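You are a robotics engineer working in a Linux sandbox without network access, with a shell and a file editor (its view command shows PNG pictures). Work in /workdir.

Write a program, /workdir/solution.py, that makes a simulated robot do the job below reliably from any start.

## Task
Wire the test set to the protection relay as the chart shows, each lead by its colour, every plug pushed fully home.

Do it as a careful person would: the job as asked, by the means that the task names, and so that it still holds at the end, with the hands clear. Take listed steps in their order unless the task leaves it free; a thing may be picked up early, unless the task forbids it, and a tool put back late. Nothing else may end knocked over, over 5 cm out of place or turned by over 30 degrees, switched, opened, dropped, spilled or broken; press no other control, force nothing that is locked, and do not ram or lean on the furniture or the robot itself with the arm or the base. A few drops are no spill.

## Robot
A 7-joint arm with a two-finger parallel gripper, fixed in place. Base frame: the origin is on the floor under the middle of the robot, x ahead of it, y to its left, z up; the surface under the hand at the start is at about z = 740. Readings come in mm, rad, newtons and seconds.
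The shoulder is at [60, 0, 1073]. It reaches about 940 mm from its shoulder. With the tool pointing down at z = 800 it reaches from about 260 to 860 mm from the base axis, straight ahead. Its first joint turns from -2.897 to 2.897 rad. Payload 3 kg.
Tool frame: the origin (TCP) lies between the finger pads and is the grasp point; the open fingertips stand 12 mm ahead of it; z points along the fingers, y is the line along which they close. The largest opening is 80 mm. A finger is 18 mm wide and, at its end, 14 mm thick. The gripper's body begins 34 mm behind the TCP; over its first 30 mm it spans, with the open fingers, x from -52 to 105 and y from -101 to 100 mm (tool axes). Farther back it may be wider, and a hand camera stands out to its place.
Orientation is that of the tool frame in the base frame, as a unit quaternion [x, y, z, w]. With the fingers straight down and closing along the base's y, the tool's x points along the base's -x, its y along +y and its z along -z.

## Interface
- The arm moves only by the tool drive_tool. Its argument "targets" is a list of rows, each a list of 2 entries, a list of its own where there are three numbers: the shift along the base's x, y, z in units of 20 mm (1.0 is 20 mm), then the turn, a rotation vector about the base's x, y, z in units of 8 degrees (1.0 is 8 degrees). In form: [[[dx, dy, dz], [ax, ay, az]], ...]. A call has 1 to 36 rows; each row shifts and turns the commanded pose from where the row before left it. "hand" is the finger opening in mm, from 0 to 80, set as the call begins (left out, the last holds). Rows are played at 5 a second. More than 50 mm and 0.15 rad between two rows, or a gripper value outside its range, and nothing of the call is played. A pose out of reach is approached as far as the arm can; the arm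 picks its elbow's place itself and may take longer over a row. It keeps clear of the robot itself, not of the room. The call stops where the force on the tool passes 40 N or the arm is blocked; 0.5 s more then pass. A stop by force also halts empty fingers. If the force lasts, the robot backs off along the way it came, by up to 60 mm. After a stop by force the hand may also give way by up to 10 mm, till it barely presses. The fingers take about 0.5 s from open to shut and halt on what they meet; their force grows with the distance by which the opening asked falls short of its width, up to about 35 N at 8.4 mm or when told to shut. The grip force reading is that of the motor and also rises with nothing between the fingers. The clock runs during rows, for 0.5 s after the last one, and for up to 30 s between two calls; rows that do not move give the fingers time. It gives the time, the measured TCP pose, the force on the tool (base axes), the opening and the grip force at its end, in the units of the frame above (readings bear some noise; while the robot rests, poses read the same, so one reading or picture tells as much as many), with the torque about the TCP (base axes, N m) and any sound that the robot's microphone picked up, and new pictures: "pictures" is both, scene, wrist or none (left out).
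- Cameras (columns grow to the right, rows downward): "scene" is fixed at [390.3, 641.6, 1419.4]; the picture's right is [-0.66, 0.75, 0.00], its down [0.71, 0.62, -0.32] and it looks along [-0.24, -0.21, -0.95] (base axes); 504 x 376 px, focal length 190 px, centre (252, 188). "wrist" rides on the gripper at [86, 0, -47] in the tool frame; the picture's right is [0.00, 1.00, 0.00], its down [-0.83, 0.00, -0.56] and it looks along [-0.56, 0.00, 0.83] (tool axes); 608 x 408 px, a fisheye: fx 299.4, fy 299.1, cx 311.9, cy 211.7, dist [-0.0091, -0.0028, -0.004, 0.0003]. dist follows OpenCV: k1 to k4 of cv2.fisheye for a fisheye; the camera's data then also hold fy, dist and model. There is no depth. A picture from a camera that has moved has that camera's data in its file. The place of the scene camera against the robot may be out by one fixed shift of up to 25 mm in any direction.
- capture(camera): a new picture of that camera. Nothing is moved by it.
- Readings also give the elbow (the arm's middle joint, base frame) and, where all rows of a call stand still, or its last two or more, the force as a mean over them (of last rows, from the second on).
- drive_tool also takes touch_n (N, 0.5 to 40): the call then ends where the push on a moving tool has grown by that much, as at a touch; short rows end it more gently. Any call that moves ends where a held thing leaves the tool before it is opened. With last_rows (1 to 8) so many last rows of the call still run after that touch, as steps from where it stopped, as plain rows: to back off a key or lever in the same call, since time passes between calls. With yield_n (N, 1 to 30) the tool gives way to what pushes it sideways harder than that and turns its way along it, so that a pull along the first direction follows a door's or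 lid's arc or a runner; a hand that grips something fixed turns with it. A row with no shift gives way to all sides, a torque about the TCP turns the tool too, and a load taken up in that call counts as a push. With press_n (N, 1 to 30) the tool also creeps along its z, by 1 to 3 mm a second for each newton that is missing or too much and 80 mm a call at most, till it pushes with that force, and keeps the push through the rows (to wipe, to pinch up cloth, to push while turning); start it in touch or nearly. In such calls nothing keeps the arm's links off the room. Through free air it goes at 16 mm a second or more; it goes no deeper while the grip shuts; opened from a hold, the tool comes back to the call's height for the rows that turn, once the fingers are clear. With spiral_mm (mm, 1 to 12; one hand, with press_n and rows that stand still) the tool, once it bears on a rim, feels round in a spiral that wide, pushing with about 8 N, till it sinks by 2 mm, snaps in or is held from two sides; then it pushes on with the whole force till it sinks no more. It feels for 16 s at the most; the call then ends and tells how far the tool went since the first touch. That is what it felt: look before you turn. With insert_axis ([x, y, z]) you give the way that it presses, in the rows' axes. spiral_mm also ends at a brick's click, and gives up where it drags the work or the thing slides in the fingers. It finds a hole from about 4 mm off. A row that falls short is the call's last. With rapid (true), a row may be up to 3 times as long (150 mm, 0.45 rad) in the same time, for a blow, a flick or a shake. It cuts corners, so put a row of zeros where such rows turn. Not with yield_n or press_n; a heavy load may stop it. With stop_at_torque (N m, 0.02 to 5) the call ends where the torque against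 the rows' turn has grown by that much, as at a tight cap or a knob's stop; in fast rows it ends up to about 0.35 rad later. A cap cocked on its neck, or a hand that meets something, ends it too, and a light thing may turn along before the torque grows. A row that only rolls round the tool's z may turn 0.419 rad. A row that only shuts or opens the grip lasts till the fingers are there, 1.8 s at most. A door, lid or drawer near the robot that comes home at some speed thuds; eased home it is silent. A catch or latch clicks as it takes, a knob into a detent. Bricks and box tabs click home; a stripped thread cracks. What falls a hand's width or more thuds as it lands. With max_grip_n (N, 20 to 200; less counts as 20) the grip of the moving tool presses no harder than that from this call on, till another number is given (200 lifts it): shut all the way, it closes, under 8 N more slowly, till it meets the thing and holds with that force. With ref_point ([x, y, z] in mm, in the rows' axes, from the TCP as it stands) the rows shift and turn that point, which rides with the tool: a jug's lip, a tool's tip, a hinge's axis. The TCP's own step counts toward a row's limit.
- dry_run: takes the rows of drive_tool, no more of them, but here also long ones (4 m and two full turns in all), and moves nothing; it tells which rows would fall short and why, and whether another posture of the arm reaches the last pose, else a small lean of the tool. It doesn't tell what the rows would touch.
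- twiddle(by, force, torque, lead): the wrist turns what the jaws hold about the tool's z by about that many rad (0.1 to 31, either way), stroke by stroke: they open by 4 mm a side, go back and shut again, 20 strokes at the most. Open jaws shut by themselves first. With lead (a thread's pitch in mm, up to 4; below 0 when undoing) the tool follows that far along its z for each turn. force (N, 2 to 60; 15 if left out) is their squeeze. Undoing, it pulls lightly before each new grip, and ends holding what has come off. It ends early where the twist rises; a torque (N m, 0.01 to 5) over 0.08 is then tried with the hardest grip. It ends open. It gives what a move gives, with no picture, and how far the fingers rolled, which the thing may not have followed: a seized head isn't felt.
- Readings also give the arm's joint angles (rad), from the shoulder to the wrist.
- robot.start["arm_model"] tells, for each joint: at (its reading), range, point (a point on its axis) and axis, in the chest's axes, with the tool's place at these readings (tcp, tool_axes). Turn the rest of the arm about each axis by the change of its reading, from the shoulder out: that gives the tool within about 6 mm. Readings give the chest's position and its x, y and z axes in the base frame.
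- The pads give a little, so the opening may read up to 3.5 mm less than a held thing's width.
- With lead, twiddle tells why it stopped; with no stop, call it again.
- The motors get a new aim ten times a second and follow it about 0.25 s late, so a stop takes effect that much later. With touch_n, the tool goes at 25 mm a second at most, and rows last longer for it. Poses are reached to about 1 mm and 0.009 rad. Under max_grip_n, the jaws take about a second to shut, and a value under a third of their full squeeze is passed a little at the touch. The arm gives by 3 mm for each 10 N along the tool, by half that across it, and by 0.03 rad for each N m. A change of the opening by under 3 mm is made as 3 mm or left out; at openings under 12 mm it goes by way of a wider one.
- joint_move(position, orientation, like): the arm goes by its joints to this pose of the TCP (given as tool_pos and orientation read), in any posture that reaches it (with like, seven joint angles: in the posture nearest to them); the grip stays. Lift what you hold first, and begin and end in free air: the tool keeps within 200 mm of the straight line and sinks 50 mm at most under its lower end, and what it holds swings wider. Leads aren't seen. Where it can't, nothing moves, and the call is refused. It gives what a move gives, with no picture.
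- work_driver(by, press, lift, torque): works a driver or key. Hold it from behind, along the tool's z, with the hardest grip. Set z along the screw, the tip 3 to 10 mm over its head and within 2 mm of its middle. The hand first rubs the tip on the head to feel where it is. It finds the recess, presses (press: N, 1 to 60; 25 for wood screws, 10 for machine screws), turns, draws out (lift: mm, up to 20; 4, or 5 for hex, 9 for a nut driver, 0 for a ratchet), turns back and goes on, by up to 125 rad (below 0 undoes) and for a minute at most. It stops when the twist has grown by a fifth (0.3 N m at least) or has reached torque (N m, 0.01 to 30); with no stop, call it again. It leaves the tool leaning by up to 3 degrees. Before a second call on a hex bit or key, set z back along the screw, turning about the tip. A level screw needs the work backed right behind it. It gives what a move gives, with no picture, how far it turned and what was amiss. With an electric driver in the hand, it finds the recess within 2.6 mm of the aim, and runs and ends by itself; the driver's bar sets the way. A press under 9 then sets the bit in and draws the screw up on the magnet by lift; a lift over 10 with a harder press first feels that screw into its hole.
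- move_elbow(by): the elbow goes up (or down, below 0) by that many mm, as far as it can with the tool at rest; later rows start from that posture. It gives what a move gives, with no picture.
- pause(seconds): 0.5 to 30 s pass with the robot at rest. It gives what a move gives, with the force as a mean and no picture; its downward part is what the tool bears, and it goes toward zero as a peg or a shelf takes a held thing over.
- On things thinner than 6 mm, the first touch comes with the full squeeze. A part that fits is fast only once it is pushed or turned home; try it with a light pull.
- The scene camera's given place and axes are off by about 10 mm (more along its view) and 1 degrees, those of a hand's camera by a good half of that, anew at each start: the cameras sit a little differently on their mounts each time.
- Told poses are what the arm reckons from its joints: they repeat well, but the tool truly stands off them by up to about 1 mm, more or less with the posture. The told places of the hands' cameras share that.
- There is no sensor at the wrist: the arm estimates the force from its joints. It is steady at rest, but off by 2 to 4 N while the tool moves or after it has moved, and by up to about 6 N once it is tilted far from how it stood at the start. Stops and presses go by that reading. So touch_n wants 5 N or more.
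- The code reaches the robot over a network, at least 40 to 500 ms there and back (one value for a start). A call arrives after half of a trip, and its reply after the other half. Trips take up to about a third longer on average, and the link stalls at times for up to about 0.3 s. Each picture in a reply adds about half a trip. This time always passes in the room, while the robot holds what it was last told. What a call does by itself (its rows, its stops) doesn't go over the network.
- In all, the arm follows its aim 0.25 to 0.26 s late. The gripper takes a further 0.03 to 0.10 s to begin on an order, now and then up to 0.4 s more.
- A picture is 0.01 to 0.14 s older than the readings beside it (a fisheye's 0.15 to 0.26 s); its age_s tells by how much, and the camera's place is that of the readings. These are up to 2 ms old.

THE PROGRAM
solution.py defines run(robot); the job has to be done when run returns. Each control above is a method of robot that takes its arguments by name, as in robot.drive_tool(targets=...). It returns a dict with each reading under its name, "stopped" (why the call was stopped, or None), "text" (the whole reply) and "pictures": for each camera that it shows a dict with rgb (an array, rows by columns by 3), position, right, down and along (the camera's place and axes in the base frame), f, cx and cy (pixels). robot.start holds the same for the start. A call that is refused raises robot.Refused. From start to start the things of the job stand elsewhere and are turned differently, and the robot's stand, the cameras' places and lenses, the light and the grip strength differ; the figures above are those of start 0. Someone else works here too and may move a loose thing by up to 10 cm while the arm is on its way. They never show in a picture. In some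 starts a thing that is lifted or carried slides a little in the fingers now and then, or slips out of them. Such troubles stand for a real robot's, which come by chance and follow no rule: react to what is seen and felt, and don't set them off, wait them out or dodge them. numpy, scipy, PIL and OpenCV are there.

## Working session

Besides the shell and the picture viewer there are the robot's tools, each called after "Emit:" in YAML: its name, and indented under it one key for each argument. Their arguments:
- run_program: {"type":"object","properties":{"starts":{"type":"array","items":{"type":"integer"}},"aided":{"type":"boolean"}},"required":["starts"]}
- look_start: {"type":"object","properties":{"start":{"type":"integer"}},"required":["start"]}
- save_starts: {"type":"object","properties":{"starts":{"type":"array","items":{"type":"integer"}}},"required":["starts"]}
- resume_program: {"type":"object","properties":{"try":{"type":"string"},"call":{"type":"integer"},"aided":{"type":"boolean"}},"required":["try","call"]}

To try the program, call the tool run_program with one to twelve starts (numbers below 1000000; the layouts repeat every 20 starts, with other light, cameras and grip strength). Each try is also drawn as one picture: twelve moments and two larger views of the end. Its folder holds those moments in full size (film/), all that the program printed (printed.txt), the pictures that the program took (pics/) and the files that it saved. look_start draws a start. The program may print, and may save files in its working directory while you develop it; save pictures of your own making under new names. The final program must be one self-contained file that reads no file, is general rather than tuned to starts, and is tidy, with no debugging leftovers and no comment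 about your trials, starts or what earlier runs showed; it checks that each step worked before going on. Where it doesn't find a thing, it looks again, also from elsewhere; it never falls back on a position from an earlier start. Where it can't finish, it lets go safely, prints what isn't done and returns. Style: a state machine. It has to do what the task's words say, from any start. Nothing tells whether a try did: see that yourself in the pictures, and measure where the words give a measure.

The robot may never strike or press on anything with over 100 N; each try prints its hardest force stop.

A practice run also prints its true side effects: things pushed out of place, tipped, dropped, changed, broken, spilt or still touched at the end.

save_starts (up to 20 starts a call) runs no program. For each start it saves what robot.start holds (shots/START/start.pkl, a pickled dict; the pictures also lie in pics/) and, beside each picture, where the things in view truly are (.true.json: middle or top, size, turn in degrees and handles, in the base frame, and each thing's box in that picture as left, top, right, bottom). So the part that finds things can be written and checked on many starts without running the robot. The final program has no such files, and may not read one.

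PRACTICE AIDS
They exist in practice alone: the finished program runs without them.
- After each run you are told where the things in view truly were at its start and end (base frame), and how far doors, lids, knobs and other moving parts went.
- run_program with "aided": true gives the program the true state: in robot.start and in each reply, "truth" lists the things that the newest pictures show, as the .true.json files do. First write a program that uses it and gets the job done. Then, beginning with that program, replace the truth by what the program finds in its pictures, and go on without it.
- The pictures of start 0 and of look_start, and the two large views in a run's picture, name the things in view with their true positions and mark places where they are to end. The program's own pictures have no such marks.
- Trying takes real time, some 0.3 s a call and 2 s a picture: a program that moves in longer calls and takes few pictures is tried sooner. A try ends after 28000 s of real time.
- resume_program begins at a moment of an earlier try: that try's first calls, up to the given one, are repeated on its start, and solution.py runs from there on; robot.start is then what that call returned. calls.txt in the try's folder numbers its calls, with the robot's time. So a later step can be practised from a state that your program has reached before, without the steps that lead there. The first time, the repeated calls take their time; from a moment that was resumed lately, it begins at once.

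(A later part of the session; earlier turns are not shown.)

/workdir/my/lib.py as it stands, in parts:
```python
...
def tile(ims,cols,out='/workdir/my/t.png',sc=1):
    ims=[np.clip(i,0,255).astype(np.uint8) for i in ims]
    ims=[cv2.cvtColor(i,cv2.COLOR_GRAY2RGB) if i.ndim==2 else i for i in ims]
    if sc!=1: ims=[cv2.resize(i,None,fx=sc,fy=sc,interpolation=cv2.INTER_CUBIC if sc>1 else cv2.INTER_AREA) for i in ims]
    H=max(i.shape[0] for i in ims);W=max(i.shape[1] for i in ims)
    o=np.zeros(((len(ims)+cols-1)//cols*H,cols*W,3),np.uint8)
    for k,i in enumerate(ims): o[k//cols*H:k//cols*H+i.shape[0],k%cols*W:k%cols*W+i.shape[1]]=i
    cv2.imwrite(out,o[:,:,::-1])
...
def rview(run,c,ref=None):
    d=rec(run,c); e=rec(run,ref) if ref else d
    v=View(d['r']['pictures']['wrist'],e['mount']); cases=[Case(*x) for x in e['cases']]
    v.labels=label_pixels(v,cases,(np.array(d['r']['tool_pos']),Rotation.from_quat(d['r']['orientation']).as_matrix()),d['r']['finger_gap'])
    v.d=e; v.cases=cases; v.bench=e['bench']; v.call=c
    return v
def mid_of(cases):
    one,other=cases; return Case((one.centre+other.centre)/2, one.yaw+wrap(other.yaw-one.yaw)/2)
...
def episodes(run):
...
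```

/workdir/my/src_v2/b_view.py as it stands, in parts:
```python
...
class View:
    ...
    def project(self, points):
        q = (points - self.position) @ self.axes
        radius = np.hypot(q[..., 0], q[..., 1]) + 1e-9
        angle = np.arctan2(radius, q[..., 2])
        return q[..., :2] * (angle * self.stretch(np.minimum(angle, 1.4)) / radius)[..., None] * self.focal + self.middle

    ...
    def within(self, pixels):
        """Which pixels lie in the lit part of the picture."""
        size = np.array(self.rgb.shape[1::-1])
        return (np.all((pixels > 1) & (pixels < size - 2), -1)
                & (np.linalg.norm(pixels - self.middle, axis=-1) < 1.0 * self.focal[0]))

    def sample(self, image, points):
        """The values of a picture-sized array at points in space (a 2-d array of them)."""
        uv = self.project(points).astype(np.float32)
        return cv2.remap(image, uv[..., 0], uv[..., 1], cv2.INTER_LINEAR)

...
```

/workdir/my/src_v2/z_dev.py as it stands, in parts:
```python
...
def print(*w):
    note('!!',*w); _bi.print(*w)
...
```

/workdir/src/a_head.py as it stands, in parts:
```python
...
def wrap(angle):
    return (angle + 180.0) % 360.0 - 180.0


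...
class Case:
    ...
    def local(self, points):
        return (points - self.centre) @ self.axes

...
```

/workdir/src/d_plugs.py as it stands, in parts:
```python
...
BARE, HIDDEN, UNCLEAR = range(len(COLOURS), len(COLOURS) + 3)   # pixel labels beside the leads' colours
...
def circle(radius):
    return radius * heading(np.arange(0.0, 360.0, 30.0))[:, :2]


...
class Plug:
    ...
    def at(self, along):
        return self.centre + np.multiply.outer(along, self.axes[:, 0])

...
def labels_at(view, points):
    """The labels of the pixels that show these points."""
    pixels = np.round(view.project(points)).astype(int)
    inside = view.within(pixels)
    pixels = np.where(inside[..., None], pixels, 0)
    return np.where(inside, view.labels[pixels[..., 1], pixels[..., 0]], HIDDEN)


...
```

View /workdir/my/t.png

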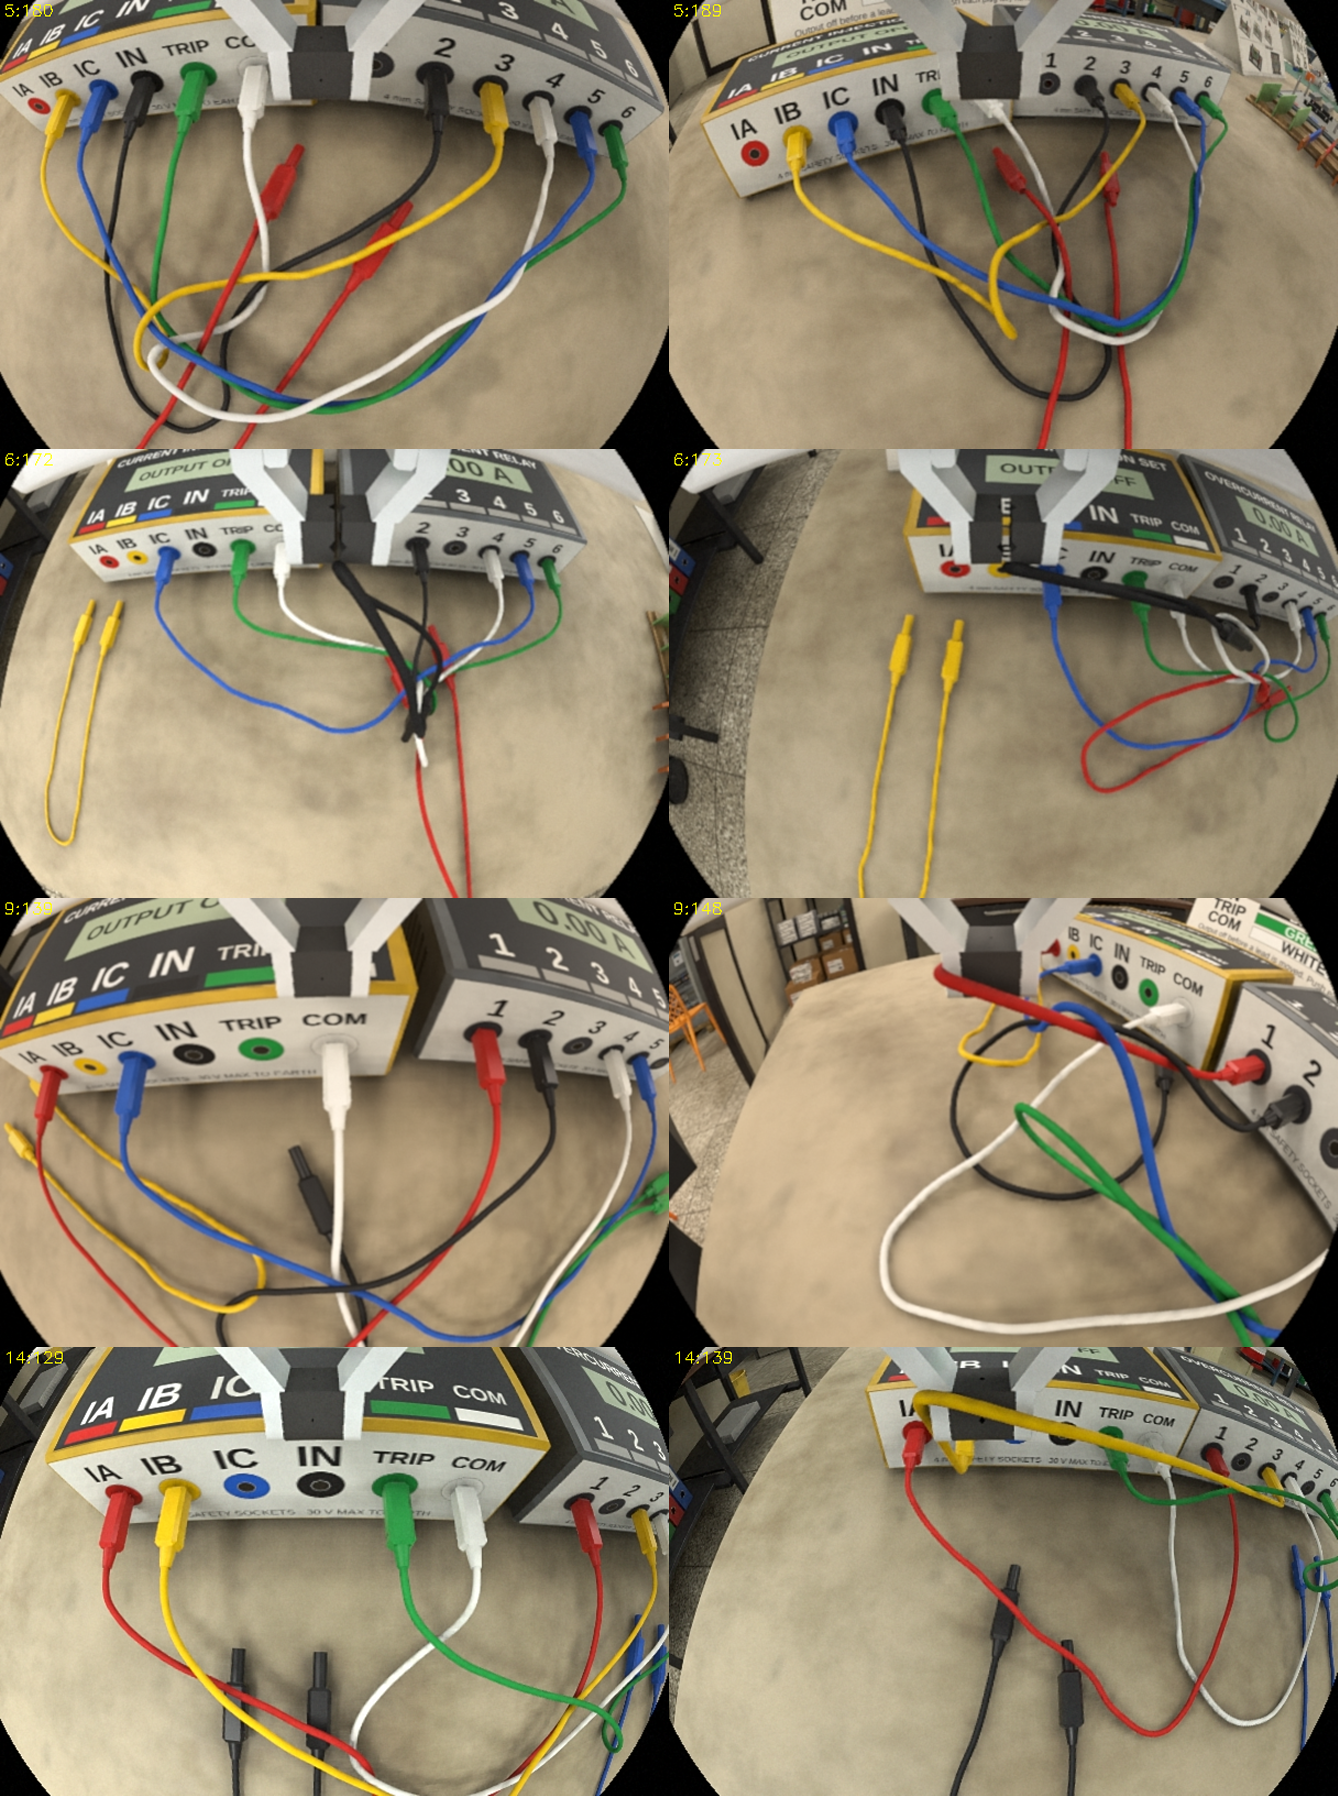

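```bash
cd /workdir; cat > my/ortho.py <<'E'
from lib import *
def ortho(views,m,bench,ahead=(-400,200),left=(-480,480),step=1.0,z=3):
    a,l=np.meshgrid(np.arange(ahead[1],ahead[0],-step),np.arange(left[1],left[0],-step),indexing='ij')
    P=m.at(a,l,bench+z-m.centre[2]); best=np.full(a.shape,np.inf); out=np.zeros(a.shape+(3,),np.float32)
    for v in views:
        d=np.linalg.norm(P-v.position,axis=-1); uv=v.project(P); ok=v.within(uv)
        d=np.where(ok,d+1000*(labels_at(v,P)==HIDDEN),np.inf); s=v.sample(v.rgb,P); k=d<best; out[k]=s[k]; best[k]=d[k]
    return out
E
cat > my/t20.py <<'E'
from ortho import *
ims=[]
for run in sorted(glob.glob('/workdir/runs/01[23]_*')):
    run=os.path.basename(run); ep=episodes(run)[0]; vs=[rview(run,c) for c in ep[:3]]; m=mid_of(vs[0].cases)
    im=np.ascontiguousarray(ortho(vs,m,vs[0].bench,step=2.0).astype(np.uint8)); b=m.local(np.zeros(3))
    cv2.circle(im,(int((480-b[1])/2),int((200-b[0])/2)),145,(255,0,255),1); cv2.circle(im,(int((480-b[1])/2),int((200-b[0])/2)),420,(255,0,255),1)
    cv2.putText(im,run,(3,14),0,0.5,(255,255,0),1); ims.append(im)
    print(run,b.round(),round(m.yaw),[ (m.local(c.centre).round()[:2].tolist(),round(wrap(c.yaw-m.yaw))) for c in vs[0].cases])
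tile(ims,4)
E
rm -f my/t.png; cd my; python3 t20.py
```

```text
012_start0 [-707.   47. -785.] 46 [([-0.0, 143.0], 1), ([0.0, -143.0], -1)]
012_start1 [-665.  125. -785.] -1 [([1.0, 145.0], -1), ([-1.0, -145.0], 1)]
012_start2 [-600.  154. -785.] -44 [([-7.0, 143.0], -1), ([7.0, -143.0], 1)]
012_start4 [-716.   73. -785.] 43 [([-0.0, 142.0], 1), ([0.0, -142.0], -1)]
013_start10 [-600.   65. -785.] 2 [([8.0, 144.0], 0), ([-8.0, -144.0], 0)]
013_start11 [-613.    8. -785.] -2 [([-8.0, 142.0], -1), ([8.0, -142.0], 1)]
013_start12 [-612.  129. -786.] -46 [([-3.0, 140.0], -1), ([3.0, -140.0], 1)]
013_start13 [-704.  144. -786.] 46 [([15.0, 142.0], 0), ([-15.0, -142.0], 0)]
013_start14 [-660.  140. -785.] 45 [([-0.0, 140.0], 0), ([0.0, -140.0], 0)]
013_start15 [-610.   90. -785.] 0 [([-0.0, 140.0], 0), ([0.0, -140.0], 0)]
013_start3 [-608.   74. -789.] -2 [([-0.0, 141.0], 2), ([0.0, -141.0], -2)]
013_start5 [-710.   94. -785.] 45 [([0.0, 140.0], 0), ([-0.0, -140.0], 0)]
013_start6 [-663.   85. -785.] 45 [([-3.0, 137.0], 0), ([3.0, -137.0], 0)]
013_start7 [-609.   38. -785.] 0 [([-0.0, 140.0], 0), ([0.0, -140.0], 0)]
013_start8 [-654.  -15. -786.] 44 [([-7.0, 139.0], 1), ([7.0, -139.0], -1)]
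013_start9 [-764.   64. -785.] 43 [([-6.0, 138.0], 2), ([6.0, -138.0], -2)]
```

View /workdir/my/t.png

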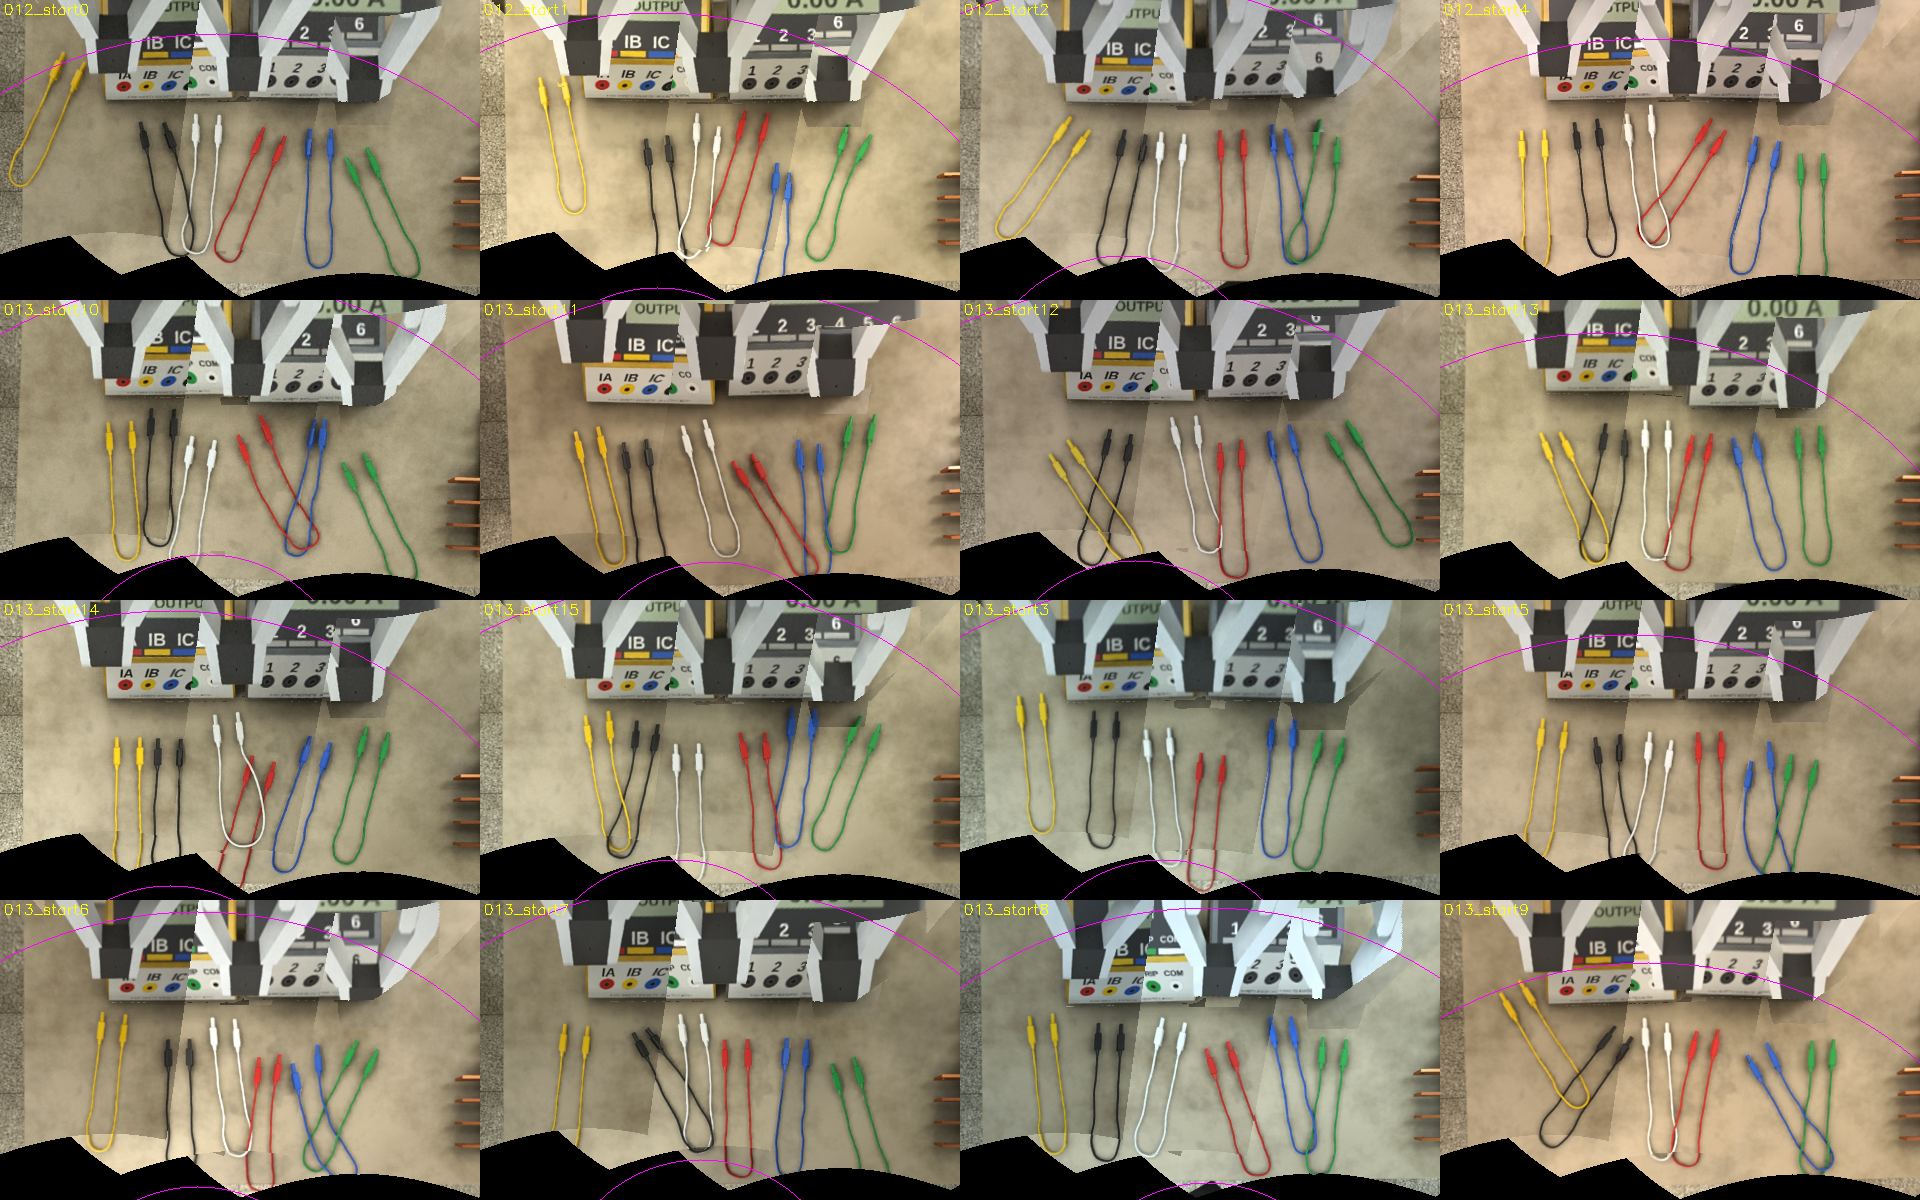

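```bash
cd /workdir; for s in 3 5 6 8 9 10 11 12 13 14; do echo "== $s"; awk '/STOP.*passed its limit/{print; exit} /along|!!|touch \[|STOP| to \[/{print}' runs/013_start$s/notes.txt | grep -v 'chart:' | sed -e 's/match //; s/tilt 12.0 //; s/the commanded.*//; s/snap True gap.*/OK/' | cut -c1-150 | awk '{ if ($0 ~ /touch \[.*OK/) next; print }' | head -40; done
```

```text
== 3
[23 63s] black None [-54.2 214.1 -41.3] yaw -2 pitch -0 0.87 along -10.0 skew 0 gap 20 cost 0.1 pull 0
[27 70s] to [-145.  216.  -39.] 0
[35 93s] red (0, 0) [-138.2    2.   -40. ] yaw -6 pitch -0 0.90 along -10.0 skew 0 gap 20 cost 0.2 pull 0
[50 131s] red (0, 1) [-139.   -41.   -39.5] yaw -56 pitch -0 0.90 along -10.0 skew 0 gap 20 cost 0.7 pull 0
[64 167s] black (3, 1) [-67.2 169.3 -41.3] yaw 8 pitch -1 0.86 along -10.0 skew 0 gap 20 cost 0.2 pull 0
[78 204s] white None [-93.5 105.1 -38.8] yaw 5 pitch 0 0.86 along -13.0 skew 0 gap 20 cost 1.5 pull 0
[82 212s] to [-145.   96.  -39.] 0
[91 236s] black (3, 0) [-105.8  233.6  -41.5] yaw 52 pitch -1 0.88 along -4.0 skew 0 gap 20 cost 3.3 pull 0
[105 271s] green None [ -96.7 -234.7  -39.3] yaw -14 pitch -0 0.91 along -10.0 skew 0 gap 20 cost 0.3 pull 0
[109 280s] to [-145. -228.  -39.] 0
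[117 301s] blue (2, 1) [ -73.5 -184.8  -39. ] yaw -3 pitch -0 0.92 along -10.0 skew 0 gap 20 cost 0.9 pull 0
[131 335s] blue (2, 0) [ -71.1 -139.9  -39.3] yaw -5 pitch -1 0.91 along -13.0 skew 0 gap 20 cost 1.5 pull 0
[145 370s] white (5, 1) [-90.4  60.6 -38. ] yaw 4 pitch -0 0.87 along -10.0 skew -8 gap 23 cost 1.9 pull 0
[159 404s] white (5, 0) [-56.2 151.8 -38.7] yaw 30 pitch 1 0.86 along -196.5 skew 25 tilt 16.0 gap 13 cost 13.3 pull 0
[163 413s] to [-193. -180.  -43.] 82
[171 441s] white (5, 0) [-255.2   37.3  -37.3] yaw 117 pitch -0 0.90 along -10.0 skew -0 gap 20 cost 1.3 pull 0
[186 484s] yellow (1, 0) [-25.1 359.7 -41.6] yaw 6 pitch -0 0.86 along -10.0 skew 0 gap 20 cost 0.2 pull 0
[200 519s] yellow (1, 1) [-35.3 313.1 -40.8] yaw 32 pitch -0 0.86 along -5.0 skew -45 tilt 20.0 gap 44 cost 8.4 pull 0
[215 559s] green (4, 1) [-113.2 -275.9  -38.9] yaw -10 pitch -0 0.89 along -10.0 skew 0 gap 20 cost 0.2 pull 0
[229 590s] green (4, 0) [ -56.5 -199.5  -39. ] yaw -8 pitch 1 0.88 along -56.5 skew 4 tilt 16.0 gap 13 cost 9.3 pull 0
[233 599s] to [-193. -192.  -43.] -1
[242 622s] green (4, 0) [-122.5 -172.9  -37.8] yaw 8 pitch -5 0.91 along -10.0 skew 0 gap 20 cost 0.2 pull 0
[257 654s] !! All six leads are wired as the chart shows, every plug home.
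== 5
[16 44s] white (5, 1) [-114.1   22.1  -38.1] yaw -9 pitch 0 0.89 along -10.0 skew 0 gap 20 cost 0.2 pull 0
[30 79s] white (5, 0) [-90.6  64.8 -37.9] yaw 39 pitch 0 0.89 along -10.0 skew 0 gap 20 cost 0.5 pull 0
[44 114s] red None [-97.1 -80.6 -39.1] yaw 2 pitch 0 0.92 along -10.0 skew 0 gap 20 cost 0.1 pull 0
[48 121s] to [-145.  -72.  -39.] 0
[56 141s] black (3, 1) [-101.1  122.7  -39.3] yaw -1 pitch -0 0.86 along -10.0 skew 0 gap 20 cost 0.1 pull 0
[70 174s] black (3, 0) [-103.8  166.5  -39.2] yaw 49 pitch 0 0.86 along -10.0 skew 0 gap 20 cost 0.6 pull 0
[84 208s] green (4, 1) [-152.3 -263.8  -38.2] yaw -13 pitch -0 0.91 along -10.0 skew 0 gap 20 cost 0.3 pull 0
[98 241s] green (4, 0) [-101.1 -184.8  -38.9] yaw 13 pitch -1 0.90 along -10.0 skew 0 gap 20 cost 0.3 pull 0
[112 275s] blue (2, 1) [-102.3 -120.8  -37.2] yaw 42 pitch -8 0.91 along -1.0 skew 0 gap 20 cost 3.1 pull 0
[126 307s] blue (2, 0) [-140.2 -101.4  -35.8] yaw 44 pitch 0 0.91 along -13.0 skew -0 gap 20 cost 1.5 pull 0
[140 343s] yellow (1, 0) [-77.  234.2 -39.6] yaw -8 pitch -0 0.87 along -10.0 skew 0 gap 20 cost 0.2 pull 0
[154 374s] yellow (1, 1) [-70.2 278.6 -40. ] yaw -6 pitch 0 0.88 along -10.0 skew 0 gap 20 cost 0.2 pull 0
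[168 409s] red (0, 0) [-120.4  -70.9  -38.6] yaw -1 pitch 0 0.88 along -7.0 skew 8 gap 20 cost 5.7 pull 25
[174 418s] STOP stopped in row 19: the held thing left the tool; 
[174 422s] !! red lead: the plug slipped in the fingers
[180 435s] red (0, 1) [-96.1 -26.1 -39.2] yaw -36 pitch -0 0.89 along -56.5 skew 3 tilt 16.0 gap 13 cost 10.6 pull 0
[184 443s] to [-181.   48.  -43.] -38
[189 452s] STOP stopped in row 3: the force on the tool passed its limit at 52 N (the readings are from after the stop); 
== 6
[20 59s] white (5, 1) [-72.8   8.3 -38. ] yaw 6 pitch 1 0.88 along -10.0 skew 0 gap 20 cost 0.2 pull 0
[34 97s] white (5, 0) [-69.6  55.5 -38. ] yaw 26 pitch 1 0.86 along -10.0 skew 0 gap 20 cost 0.4 pull 0
[48 135s] blue (2, 1) [-123.6 -156.   -38.8] yaw 4 pitch -2 0.91 along -10.0 skew 0 gap 20 cost 0.2 pull 0
[62 174s] blue (2, 0) [-103.2 -105.1  -39.3] yaw -1 pitch 0 0.93 along -136.5 skew 37 tilt 16.0 gap 13 cost 13.0 pull 0
[66 183s] to [-289. -180.  -43.] 49
[74 210s] blue (2, 0) [-177.1 -110.3  -39. ] yaw 16 pitch -0 0.90 along -13.0 skew 0 gap 17 cost 6.0 pull 16
[89 251s] green (4, 1) [-116.2 -201.1  -39.1] yaw -57 pitch -0 0.94 along -7.0 skew 16 gap 26 cost 2.4 pull 0
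[103 290s] green (4, 0) [-112.2 -155.2  -27.9] yaw -77 pitch -3 0.86 along -1.0 skew 0 gap 20 cost 5.8 pull 0
[111 324s] touch [-24.7  -0.4  -0.5] end [-24.3   0.    5.5] snap False gap 11.6 [-8.4, -3.8, 0.5]
[111 324s] !! green lead: the plug did not go home
[112 325s] to [-169.   60.  -39.] 0
[120 350s] green (4, 0) [-150.7   83.6  -37.8] yaw 18 pitch 0 0.84 along -10.0 skew 0 gap 20 cost 0.8 pull 0
[134 386s] red None [-74.7 -95.5 -39.2] yaw -2 pitch 0 0.90 along -191.5 skew -39 tilt 16.0 gap 13 cost 12.4 pull 0
[138 395s] to [-325.  168.  -43.] -67
[148 424s] black (3, 1) [-111.5  146.1  -40.7] yaw 1 pitch 1 0.85 along -10.0 skew 0 gap 20 cost 0.2 pull 0
[162 463s] black (3, 0) [-77.8 106.9 -39.9] yaw 69 pitch 1 0.79 along -186.5 skew -52 tilt 16.0 gap 13 cost 12.1 pull 0
[166 472s] to [-229. -144.  -43.] 23
[173 488s] STOP stopped in row 8: the force on the tool passed its limit at 48 N (the readings are from after the stop); 
== 8
[17 51s] black None [-79.7 205.5 -39.3] yaw -2 pitch 0 0.89 along -10.0 skew 0 gap 20 cost 0.1 pull 0
[21 58s] STOP stopped in row 1: the force on the tool passed its limit at 40 N (the readings are from after the stop); 
== 9
[16 42s] red (0, 0) [-94.6 -25.5 -40. ] yaw -13 pitch -1 0.90 along -10.0 skew 0 gap 20 cost 0.3 pull 0
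[30 76s] red (0, 1) [-90.4 -68.5 -39.9] yaw -36 pitch -1 0.91 along -10.0 skew 0 gap 20 cost 0.5 pull 0
[44 109s] white (5, 1) [-70.4  26.5 -37.3] yaw -9 pitch -3 0.88 along -10.0 skew 0 gap 20 cost 0.2 pull 0
[58 146s] white (5, 0) [-67.4  69.3 -39. ] yaw 34 pitch 0 0.85 along -10.0 skew -8 gap 23 cost 0.8 pull 0
[72 178s] blue (2, 1) [-116.3 -186.4  -40.1] yaw 25 pitch -0 0.92 along -10.0 skew 0 gap 20 cost 0.4 pull 0
[86 211s] black None [-100.6  113.6  -39.3] yaw -34 pitch -0 0.83 along -10.0 skew 0 gap 20 cost 0.5 pull 0
[90 218s] to [-145.  120.  -39.] 0
[98 239s] black None [-79.3 151.2 -39. ] yaw -37 pitch -2 0.81 along -13.0 skew 16 tilt 20.0 gap 25 cost 3.4 pull 0
[102 247s] to [-157.   72.  -39.] 0
[110 268s] blue (2, 0) [ -67.7 -120.2  -40.1] yaw -10 pitch -0 0.92 along -10.0 skew 8 gap 23 cost 1.9 pull 0
[124 306s] black (3, 1) [-137.2   63.4  -37.6] yaw -26 pitch -0 0.83 along -10.0 skew 0 gap 20 cost 1.2 pull 26
[139 342s] black (3, 0) [-76.4  53.4 -39.9] yaw 24 pitch -0 0.83 along -241.5 skew -28 tilt 16.0 gap 13 cost 13.4 pull 0
[143 350s] to [-181. -108.  -43.] 88
[148 363s] STOP stopped in row 4: the force on the tool passed its limit at 45 N (the readings are from after the stop); 
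== 10
[17 49s] green (4, 1) [-136.3 -259.3  -39.2] yaw 25 pitch -0 0.92 along -10.0 skew 0 gap 20 cost 0.4 pull 0
[32 88s] green (4, 0) [-142.8 -183.   -39.6] yaw 37 pitch 0 0.92 along -10.0 skew 0 gap 20 cost 0.5 pull 0
[46 127s] red None [-62.1 -51.1 -39.9] yaw 22 pitch 0 0.91 along -10.0 skew 0 gap 20 cost 0.3 pull 0
[50 135s] to [-145.  -72.  -39.] 0
[58 158s] black (3, 1) [-51.7 135.4 -39.6] yaw -2 pitch 0 0.87 along -10.0 skew -8 gap 23 cost 0.6 pull 0
[72 196s] black (3, 0) [-49.2 179.1 -39.5] yaw 29 pitch 0 0.86 along -10.0 skew -25 tilt 20.0 gap 30 cost 3.3 pull 0
[86 232s] blue (2, 1) [ -76.6 -165.9  -39.1] yaw -2 pitch -0 0.92 along -86.5 skew 11 tilt 16.0 gap 13 cost 9.9 pull 0
[90 240s] to [-253. -168.  -43.] 9
[99 268s] white (5, 1) [-113.4   56.7  -38.3] yaw -10 pitch 1 0.88 along -10.0 skew -8 gap 23 cost 1.6 pull 28
[114 306s] white (5, 0) [-88.6 115.1 -39.2] yaw 44 pitch 0 0.86 along -1.0 skew 0 tilt 20.0 gap 19 cost 9.2 pull 0
[128 344s] yellow (1, 0) [-75.8 217.4 -40.8] yaw 4 pitch 0 0.85 along -10.0 skew 0 gap 20 cost 0.2 pull 0
[142 379s] yellow (1, 1) [-69.6 271.1 -40.5] yaw 11 pitch -0 0.85 along -10.0 skew -8 gap 23 cost 0.5 pull 0
[156 415s] blue (2, 1) [-163.8 -165.   -39.3] yaw 6 pitch -0 0.94 along -10.0 skew 0 gap 20 cost 0.2 pull 0
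[170 449s] blue (2, 0) [ -90.3 -122.6  -39.7] yaw 11 pitch 0 0.90 along -76.5 skew 7 tilt 16.0 gap 13 cost 9.8 pull 0
[174 458s] to [-253. -168.  -43.] 20
[182 480s] blue (2, 0) [-180.4 -120.8  -39.7] yaw 44 pitch -0 0.92 along -10.0 skew 0 gap 20 cost 1.1 pull 19
[197 516s] red (0, 1) [-127.7  -67.4  -39.9] yaw 23 pitch -0 0.90 along -86.5 skew -0 tilt 16.0 gap 13 cost 10.1 pull 0
[201 524s] to [-289. -144.  -43.] 26
[215 565s] red (0, 1) [-201.4 -114.6  -39.5] yaw 28 pitch -0 0.93 along -10.0 skew 0 gap 20 cost 0.4 pull 0
[231 606s] red (0, 0) [-143.7  -34.2  -38.9] yaw 15 pitch 1 0.79 along -86.5 skew 25 tilt 16.0 gap 13 cost 10.2 pull 0
[235 615s] to [-325. -108.  -43.] 41
[244 640s] red (0, 0) [-271.1  -33.9  -40. ] yaw 68 pitch 1 0.92 along -10.0 skew 0 gap 20 cost 0.8 pull 0
[266 687s] !! All six leads are wired as the chart shows, every plug home.
== 11
[17 49s] white (5, 1) [-72.5  22.6 -38.1] yaw 15 pitch -0 0.87 along -10.0 skew 0 gap 20 cost 0.3 pull 0
[31 88s] white (5, 0) [-83.1  66.3 -37.8] yaw 39 pitch 0 0.87 along -10.0 skew 0 gap 20 cost 0.5 pull 0
[45 126s] black (3, 1) [-110.6  145.2  -38.9] yaw 8 pitch -0 0.85 along -10.0 skew 0 gap 20 cost 0.2 pull 0
[59 162s] black (3, 0) [-114.5  189.4  -37.5] yaw 54 pitch 0 0.86 along -10.0 skew 0 gap 20 cost 0.7 pull 0
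[73 200s] yellow (1, 0) [-86.2 238.6 -39.6] yaw 13 pitch -1 0.84 along -10.0 skew 0 gap 20 cost 0.2 pull 0
[87 236s] yellow (1, 1) [-95.6 282.9 -40.5] yaw 13 pitch -1 0.84 along -10.0 skew 0 gap 20 cost 0.2 pull 0
[102 276s] red (0, 1) [-136.5  -75.9  -38.8] yaw 27 pitch -0 0.90 along -13.0 skew 8 gap 23 cost 2.4 pull 24
[118 316s] red (0, 0) [-122.1   26.4  -38.3] yaw 26 pitch -0 0.91 along -186.5 skew 54 tilt 16.0 gap 13 cost 12.6 pull 0
[122 326s] to [-193. -192.  -43.] 107
[131 354s] red (0, 0) [-184.2   -2.4  -37.4] yaw 80 pitch 1 0.91 along -7.0 skew 0 gap 20 cost 2.6 pull 12
[146 393s] blue (2, 1) [ -83.1 -224.7  -37.9] yaw 5 pitch -2 0.90 along 21.0 skew 0 gap 16 cost 9.9 pull 0
[150 401s] to [-121. -180.  -39.] 0
[159 424s] green (4, 1) [ -59.5 -255.5  -39. ] yaw -21 pitch -0 0.91 along -10.0 skew 8 tilt 20.0 gap 22 cost 1.4 pull 0
[173 458s] green (4, 0) [ -63.3 -301.3  -39.2] yaw -13 pitch 0 0.89 along -10.0 skew 0 gap 20 cost 0.3 pull 0
[187 493s] blue (2, 0) [-124.4   21.8  -38.6] yaw 43 pitch -2 0.88 along -156.5 skew -5 tilt 16.0 gap 13 cost 11.6 pull 0
[191 502s] to [-289. -168.  -43.] 46
[200 528s] blue (2, 0) [-189.5  -46.8  -37.3] yaw 52 pitch -0 0.94 along -10.0 skew 0 gap 20 cost 2.3 pull 27
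[216 566s] blue (2, 1) [ -24.9 -124.3  -39.3] yaw -9 pitch 1 0.87 along -196.5 skew -52 tilt 16.0 gap 13 cost 12.7 pull 0
[220 576s] to [-217.  264.  -43.] -80
[229 610s] blue (2, 1) [-262.    80.8  -37.2] yaw -109 pitch -0 0.92 along -10.0 skew 16 gap 26 cost 2.1 pull 0
[244 647s] !! All six leads are wired as the chart shows, every plug home.
== 12
[16 43s] green (4, 1) [ -94.7 -269.3  -38.6] yaw 31 pitch -0 0.93 along -10.0 skew 0 gap 20 cost 0.4 pull 0
[30 75s] white None [-68.8  49.9 -38.5] yaw 13 pitch 1 0.89 along -10.0 skew 0 gap 20 cost 0.3 pull 0
[34 82s] to [-145.   48.  -39.] 0
[42 104s] green (4, 0) [ -52.7 -315.7  -38.5] yaw -2 pitch -1 0.89 along -13.0 skew 8 gap 23 cost 0.9 pull 0
[56 141s] yellow None [-107.1  247.5  -39.7] yaw 34 pitch -2 0.87 along -10.0 skew 0 gap 20 cost 0.5 pull 0
[60 149s] to [-121.  336.  -39.] 0
[69 173s] black (3, 1) [-100.9  145.5  -39.7] yaw -10 pitch 0 0.87 along -10.0 skew 0 gap 20 cost 0.2 pull 0
[83 208s] black (3, 0) [-83.5 188.1 -39.6] yaw 50 pitch -0 0.88 along -5.0 skew -35 tilt 20.0 gap 36 cost 5.8 pull 0
[97 240s] red (0, 0) [-112.5  -80.9  -39.1] yaw 1 pitch 0 0.89 along -7.0 skew 0 gap 20 cost 4.8 pull 17
[100 246s] !! red lead: the hand met something on its way down
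[105 262s] blue (2, 0) [ -94.6 -142.1  -38.9] yaw 14 pitch -0 0.89 along -1.0 skew 8 gap 23 cost 1.5 pull 0
[119 298s] blue (2, 1) [ -35.5 -232.   -39. ] yaw -67 pitch 0 0.89 along -136.5 skew 28 tilt 16.0 gap 20 cost 13.2 pull 0
[123 306s] to [-241.  132.  -43.] -35
[137 347s] blue (2, 1) [-185.6   31.8  -33. ] yaw -51 pitch 3 0.87 along -106.5 skew -23 tilt 16.0 gap 13 cost 11.0 pull 0
[141 355s] to [-289.  204.  -43.] -78
[155 385s] blue (2, 1) [-253.7  105.7  -27.9] yaw -64 pitch -1 0.86 along -10.0 skew 0 gap 20 cost 1.1 pull 13
[164 421s] touch [-25.6   0.6   0.1] end [-21.7   1.6  -4.1] snap False gap 11.2 [-6.5, 5.2, 1.4]
[164 421s] !! blue lead: the plug did not go home
[165 422s] to [-145. -192.  -39.] 0
[174 444s] blue (2, 1) [-127.1 -199.9  -39.1] yaw -49 pitch -0 0.92 along -10.0 skew 0 gap 20 cost 1.0 pull 0
[188 476s] yellow (1, 0) [-110.   336.1  -40.7] yaw 2 pitch -0 0.87 along -10.0 skew 0 gap 20 cost 0.1 pull 0
[202 509s] yellow (1, 1) [-80.7 300.8 -40.8] yaw 16 pitch -0 0.87 along -13.0 skew 0 gap 20 cost 0.6 pull 0
[216 544s] red (0, 0) [-118.8  -27.7  -39.7] yaw 9 pitch 1 0.86 along 21.0 skew 0 gap 13 cost 11.4 pull 0
[220 551s] to [-181.  -72.  -39.] 0
[226 561s] STOP stopped in row 5: the force on the tool passed its limit at 42 N (the readings are from after the stop); 
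== 13
[16 45s] red (0, 0) [-103.8  -17.6  -38.7] yaw -12 pitch -0 0.91 along -10.0 skew 0 gap 20 cost 0.2 pull 0
[30 83s] red (0, 1) [-99.3 -55.8 -39.3] yaw -35 pitch 0 0.91 along -10.0 skew 0 gap 20 cost 0.5 pull 0
[44 121s] blue None [ -98.  -155.1  -38.8] yaw 14 pitch -0 0.93 along -10.0 skew 0 gap 20 cost 0.3 pull 0
[48 129s] to [-145. -156.  -39.] 0
[56 150s] white (5, 1) [-71.9  24.7 -35.7] yaw -8 pitch -6 0.88 along -10.0 skew 0 gap 20 cost 0.2 pull 0
[70 185s] white (5, 0) [-73.2  68.5 -36.8] yaw 35 pitch 1 0.87 along -7.0 skew 0 gap 20 cost 0.6 pull 0
[84 222s] green (4, 0) [ -91.  -235.8  -38.9] yaw 4 pitch -0 0.92 along -10.0 skew 0 gap 20 cost 0.2 pull 0
[98 257s] green (4, 1) [ -88.  -273.9  -38.6] yaw -59 pitch 0 0.92 along -1.0 skew 25 gap 31 cost 3.7 pull 0
[112 290s] yellow (1, 1) [-97.6 267.2 -38.8] yaw 21 pitch 0 0.87 along -10.0 skew 0 gap 20 cost 0.3 pull 0
[126 327s] yellow (1, 0) [-91.7 203.7 -35.8] yaw 57 pitch -1 0.88 along -146.5 skew 0 tilt 16.0 gap 13 cost 12.5 pull 0
[130 336s] to [-229.  -48.  -43.] 61
[138 362s] yellow (1, 0) [-205.5   76.3  -38.6] yaw 99 pitch -1 0.83 along -13.0 skew 0 gap 20 cost 6.8 pull 0
[152 398s] black (3, 1) [-146.4  118.1  -38.3] yaw 66 pitch -0 0.86 along -10.0 skew 0 gap 20 cost 2.0 pull 0
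[157 410s] !! black lead: the plug could not be brought to its socket
[157 410s] to [-145.  -72.  -39.] 0
[165 430s] black (3, 1) [-139.6  -74.4  -19.2] yaw 2 pitch 15 0.76 along -7.0 skew 0 gap 20 cost 1.1 pull 18
[176 458s] touch [-16.2   0.5  -0.2] end [-9.9 -2.  -3. ] snap False gap 11.5 [-23.2, -17.6, 11.2]
[176 458s] !! black lead: the plug did not go home
[177 460s] to [-169. -192.  -39.] 0
[185 483s] blue (2, 1) [-130.3 -152.   -38.7] yaw 6 pitch 1 0.87 along -86.5 skew 5 tilt 16.0 gap 13 cost 10.3 pull 0
[189 491s] !! blue lead: the fingers shut to 0 mm, not on the lead alone
[195 507s] blue (2, 1) [-130.4 -152.9  -38.2] yaw 13 pitch 1 0.87 along -116.5 skew -18 tilt 16.0 gap 13 cost 10.5 pull 0
[199 515s] to [-313. -144.  -43.] -17
[207 538s] blue (2, 1) [-188.4 -166.1  -37.8] yaw 1 pitch -0 0.91 along -7.0 skew -25 gap 31 cost 4.8 pull 0
[227 588s] blue (2, 0) [-115.4 -115.   -38.1] yaw 10 pitch -2 0.90 along -7.0 skew 0 gap 20 cost 5.0 pull 23
[242 624s] black (3, 0) [-102.4  148.   -39.1] yaw 77 pitch -1 0.82 along -13.0 skew 8 gap 20 cost 13.7 pull 38
[257 661s] black (3, 1) [-108.7  -78.1  -36.1] yaw -7 pitch 3 0.83 along -126.5 skew -7 tilt 16.0 gap 13 cost 11.2 pull 0
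[261 668s] to [-253.  -12.  -43.] -71
[270 692s] black (3, 1) [-185.6  -37.8  -38.7] yaw -36 pitch -1 0.82 along -10.0 skew 0 gap 20 cost 2.2 pull 30
[273 699s] !! black lead: the hand met something on its way down
[278 711s] black (3, 1) [-170.3  -42.6  -39.3] yaw -69 pitch 1 0.77 along -76.5 skew 66 tilt 16.0 gap 13 cost 9.7 pull 0
[282 719s] to [-265.   84.  -43.] 1
[294 749s] black (3, 1) [-162.1   12.2  -36.6] yaw -12 pitch 1 0.88 along -13.0 skew 0 gap 20 cost 5.1 pull 26
[317 796s] !! All six leads are wired as the chart shows, every plug home.
== 14
[16 43s] white (5, 1) [-59.6   1.8 -37.5] yaw 7 pitch 0 0.91 along -10.0 skew 0 gap 20 cost 0.2 pull 0
[30 76s] white (5, 0) [-63.8  46.2 -37.9] yaw 19 pitch 0 0.88 along -10.0 skew 0 gap 20 cost 0.3 pull 0
[44 109s] red (0, 1) [-155.1  -58.2  -39.3] yaw -16 pitch 0 0.91 along -10.0 skew 0 gap 20 cost 0.3 pull 0
[58 142s] red (0, 0) [-78.7  28.6 -38.8] yaw 10 pitch 0 0.91 along -7.0 skew 0 gap 20 cost 6.8 pull 0
[72 176s] yellow (1, 0) [-109.   202.6  -38.7] yaw -0 pitch 0 0.86 along -10.0 skew 0 gap 20 cost 0.7 pull 19
[87 210s] yellow (1, 1) [-107.4  248.6  -39.6] yaw -2 pitch -0 0.86 along -10.0 skew 0 gap 20 cost 0.1 pull 0
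[101 245s] green (4, 1) [ -87.8 -243.7  -38.5] yaw -15 pitch -0 0.93 along -10.0 skew 8 gap 23 cost 0.5 pull 0
[115 277s] green (4, 0) [ -82.1 -301.8  -39. ] yaw -14 pitch -0 0.91 along -10.0 skew 8 gap 23 cost 0.5 pull 0
[129 311s] black (3, 1) [-110.7  122.1  -39.8] yaw -1 pitch -0 0.86 along 21.0 skew 0 gap 16 cost 8.3 pull 0
[133 318s] to [-169.  132.  -39.] 0
[139 327s] STOP stopped in row 4: the force on the tool passed its limit at 56 N (the readings are from after the stop); 
```

```bash
cd /workdir; awk '/along|!!|touch \[|STOP| to \[/{print}' runs/013_start7/notes.txt | sed -e 's/match //; s/tilt 12.0 //; s/the commanded.*//' | cut -c1-170 | head -60; head -12 runs/013_start7/notes.txt
```

```text
[7 22s] !! chart: red to 1, yellow to 3, blue to 5, black to 2, green to 6, white to 4
[17 54s] white (5, 1) [-62.2  31.9 -35.1] yaw 9 pitch 0 0.89 along -10.0 skew 0 gap 20 cost 0.2 pull 0
[25 76s] touch [-18.8   0.9  -0.1] end [ 0.3 -2.1  3.5] snap True gap 11.4 [-1.8, -0.8, -0.4]
[31 96s] white (5, 0) [-49.9  81.2 -36. ] yaw 28 pitch -0 0.88 along -10.0 skew 0 gap 20 cost 0.4 pull 0
[39 118s] touch [-18.6  -0.2   0.3] end [ 0.5 -1.9  3.3] snap True gap 11.4 [-1.0, -2.1, 0.5]
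[45 140s] yellow (1, 0) [-82.5 313.5 -39.6] yaw -6 pitch -1 0.85 along -10.0 skew 0 gap 20 cost 0.2 pull 0
[53 161s] touch [-18.7   0.5  -0. ] end [ 0.2 -1.9  0.1] snap True gap 11.4 [-1.9, -1.5, -0.4]
[59 181s] yellow (1, 1) [-67.8 271.8 -38. ] yaw 56 pitch -2 0.86 along -5.0 skew -45 tilt 20.0 gap 44 cost 8.3 pull 0
[67 205s] touch [-27.4   0.1   0.2] end [-8.4 -2.  -0.1] snap True gap 11.4 [-2.1, -1.8, 1.0]
[67 205s] !! yellow lead: the plug did not go home
[68 207s] to [-217. -132.  -39.] 0
[77 241s] yellow (1, 1) [-205.8 -144.4  -35.9] yaw -32 pitch 2 0.79 along -10.0 skew 0 gap 20 cost 0.6 pull 0
[81 251s] !! yellow lead: the fingers shut to 16 mm, not on the lead alone
[87 273s] yellow (1, 1) [-208.1 -146.5  -34.1] yaw -40 pitch 3 0.82 along 4.0 skew 0 gap 20 cost 8.1 pull 0
[91 282s] !! yellow lead: the fingers shut to 16 mm, not on the lead alone
[97 304s] yellow (1, 1) [-208.3 -146.3  -33.9] yaw -40 pitch 3 0.86 along -186.5 skew 111 tilt 16.0 gap 13 cost 13.7 pull 0
[101 314s] to [-241.  228.  -43.] 84
[109 347s] yellow (1, 1) [-215.5   48.4  -36.5] yaw -121 pitch -1 0.83 along -10.0 skew 25 gap 31 cost 5.5 pull 0
[117 373s] touch [-25.3   0.4  -0.2] end [-6.1 -1.7 -2.5] snap True gap 11.7 [-1.3, 1.0, -0.2]
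[124 398s] green (4, 1) [-147.8 -274.9  -36. ] yaw 16 pitch -0 0.92 along -10.0 skew 0 gap 20 cost 0.3 pull 0
[132 420s] touch [-18.9  -1.   -0.3] end [ 0.2 -2.2  3.3] snap True gap 11.4 [-3.7, 0.5, -0.4]
[138 438s] green (4, 0) [-138.8 -193.   -38.4] yaw 20 pitch 0 0.90 along -13.0 skew 0 gap 20 cost 0.7 pull 0
[146 461s] touch [-16.1  -0.8  -0.4] end [ 1.6 -1.5  0.2] snap True gap 11.4 [-0.2, -3.3, 0.7]
[152 479s] black (3, 1) [-81.6 134.5 -35.1] yaw 54 pitch -2 0.83 along -116.5 skew -3 tilt 16.0 gap 13 cost 12.6 pull 0
[156 488s] to [-241.  -12.  -43.] 40
[164 520s] black (3, 1) [-154.2   66.3  -36.3] yaw 33 pitch -1 0.86 along -13.0 skew 25 gap 31 cost 7.0 pull 0
[168 535s] !! black lead: the fingers shut to 18 mm, not on the lead alone
[175 555s] black (3, 1) [-148.9   73.6  -35.9] yaw 37 pitch -2 0.85 along -10.0 skew 25 gap 31 cost 6.5 pull 0
[179 569s] !! black lead: the fingers shut to 24 mm, not on the lead alone
[185 589s] black (3, 0) [-151.8   92.2  -35.1] yaw 58 pitch -1 0.89 along -66.5 skew -7 tilt 16.0 gap 13 cost 9.9 pull 0
[189 599s] to [-277.  -12.  -43.] 33
[197 621s] black (3, 0) [-247.1   44.9  -41.1] yaw -120 pitch -1 0.92 along 21.0 skew 155 gap 26 cost 11.0 pull 0
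[200 628s] !! black lead: the hand met something on its way down
[211 656s] blue (2, 0) [-112.  -121.2  -31.7] yaw -22 pitch 1 0.89 along -7.0 skew -25 gap 31 cost 5.7 pull 0
[219 691s] touch [-27.3   0.3  -0.5] end [-26.5   0.5   3.9] snap False gap 11.2 [-6.4, 0.4, 0.2]
[219 691s] !! blue lead: the plug did not go home
[220 693s] to [-145.  156.  -39.] 0
[234 733s] blue (2, 1) [-124.6  158.8  -40.4] yaw 22 pitch 4 0.90 along -10.0 skew -16 gap 26 cost 1.6 pull 0
[239 747s] !! blue lead: the plug could not be brought to its socket
[239 747s] to [-145. -144.  -39.] 0
[253 780s] red (0, 0) [-110.7   -6.7  -44.9] yaw -1 pitch 0 0.84 along 21.0 skew 0 gap 16 cost 8.3 pull 0
[257 788s] to [-157.   24.  -39.] 0
[263 799s] STOP stopped in row 3: the held thing left the tool; 
[273 827s] blue None [-70.4 -96.  -31.6] yaw -88 pitch -3 0.71 along -196.5 skew 178 tilt 16.0 gap 13 cost 12.9 pull 0
[275 834s] !! blue lead: the hand met something on its way down
[287 860s] red (0, 1) [-120.6  -48.3  -34.8] yaw -2 pitch -0 0.90 along -13.0 skew 0 gap 17 cost 17.4 pull 43
[293 872s] STOP stopped in row 4: the held thing left the tool; 
[293 874s] !! red lead: the plug slipped in the fingers
[305 903s] red (0, 1) [-127.9  -48.9  -32.5] yaw -1 pitch 2 0.88 along -36.5 skew 0 tilt 16.0 gap 13 cost 23.1 pull 0
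[309 912s] to [-289.  -96.  -43.] 16
[320 953s] red (0, 1) [-169.9  -57.2  -37.9] yaw 12 pitch -1 0.90 along -7.0 skew 0 gap 20 cost 0.7 pull 0
[328 986s] touch [-21.    0.5  -0.6] end [-20.9   0.2  -5.5] snap False gap 11.4 [-6.2, -1.8, -0.1]
[328 986s] !! red lead: the plug did not go home
[329 987s] to [-157.  -60.  -39.] 0
[337 1016s] red (0, 1) [-150.7  -59.   -36.2] yaw -0 pitch -4 0.89 along -7.0 skew 0 gap 20 cost 1.2 pull 0
[345 1048s] touch [-21.   -0.3  -0.4] end [-21.3  -2.1  -5.4] snap False gap 11.7 [-9.0, -3.3, 0.4]
[345 1048s] !! red lead: the plug did not go home
[346 1050s] to [-169.  -48.  -39.] 0
[354 1076s] blue (2, 1) [ -48.4 -156.8  -35.9] yaw -60 pitch -6 0.91 along -96.5 skew 5 tilt 16.0 gap 13 cost 17.4 pull 0
[358 1086s] to [-253.  144.  -43.] -53
[0 0s] search
[1 3s] calibrate
[6 19s] [ 1.960e+00  8.100e-01  1.083e+01  7.000e-02 -1.000e-02 -4.600e-01] 0.14796137022745498
[6 19s] read_chart
[7 22s] !! chart: red to 1, yellow to 3, blue to 5, black to 2, green to 6, white to 4
[7 22s] touch_bench
[12 36s] bench seen 741.0 felt 740.3 [-0.7, -0.8, -0.3]
[13 38s] survey
[16 46s] red [-113.0, -54.0, -38.0] 1 match 0.93 cost 0.1 False
[16 46s] red [-113.0, -9.0, -38.0] 2 match 0.93 cost 0.1 False
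[16 46s] yellow [-82.0, 314.0, -40.0] -6 match 0.86 cost 0.2 False
[16 46s] yellow [-88.0, 268.0, -39.0] -6 match 0.85 cost 0.2 False
```

```bash
cd /workdir/my; cat > t21.py <<'E'
from ortho import *
ims=[]
for run in sys.argv[1:]:
    seen=set()
    for ep in episodes(run):
        d=rec(run,ep[0]); n=len(d['seated'])
        if n in (2,4,6) and n not in seen:
            seen.add(n); vs=[rview(run,c) for c in ep[:3]]; m=mid_of(vs[0].cases)
            im=np.ascontiguousarray(ortho(vs,m,vs[0].bench,ahead=(-360,60),left=(-400,400),step=1.3).astype(np.uint8))
            for a in (-100,-200): cv2.line(im,(0,int((60-a)/1.3)),(12,int((60-a)/1.3)),(255,0,255),1)
            cv2.putText(im,f'{run} {n}',(3,14),0,0.5,(255,255,0),1); ims.append(im)
        if n>=6: break
tile(ims,3)
E
rm -f t.png; python3 t21.py 013_start14 013_start9 013_start13 013_start5 013_start11 013_start3
```

```text
(no output)
```

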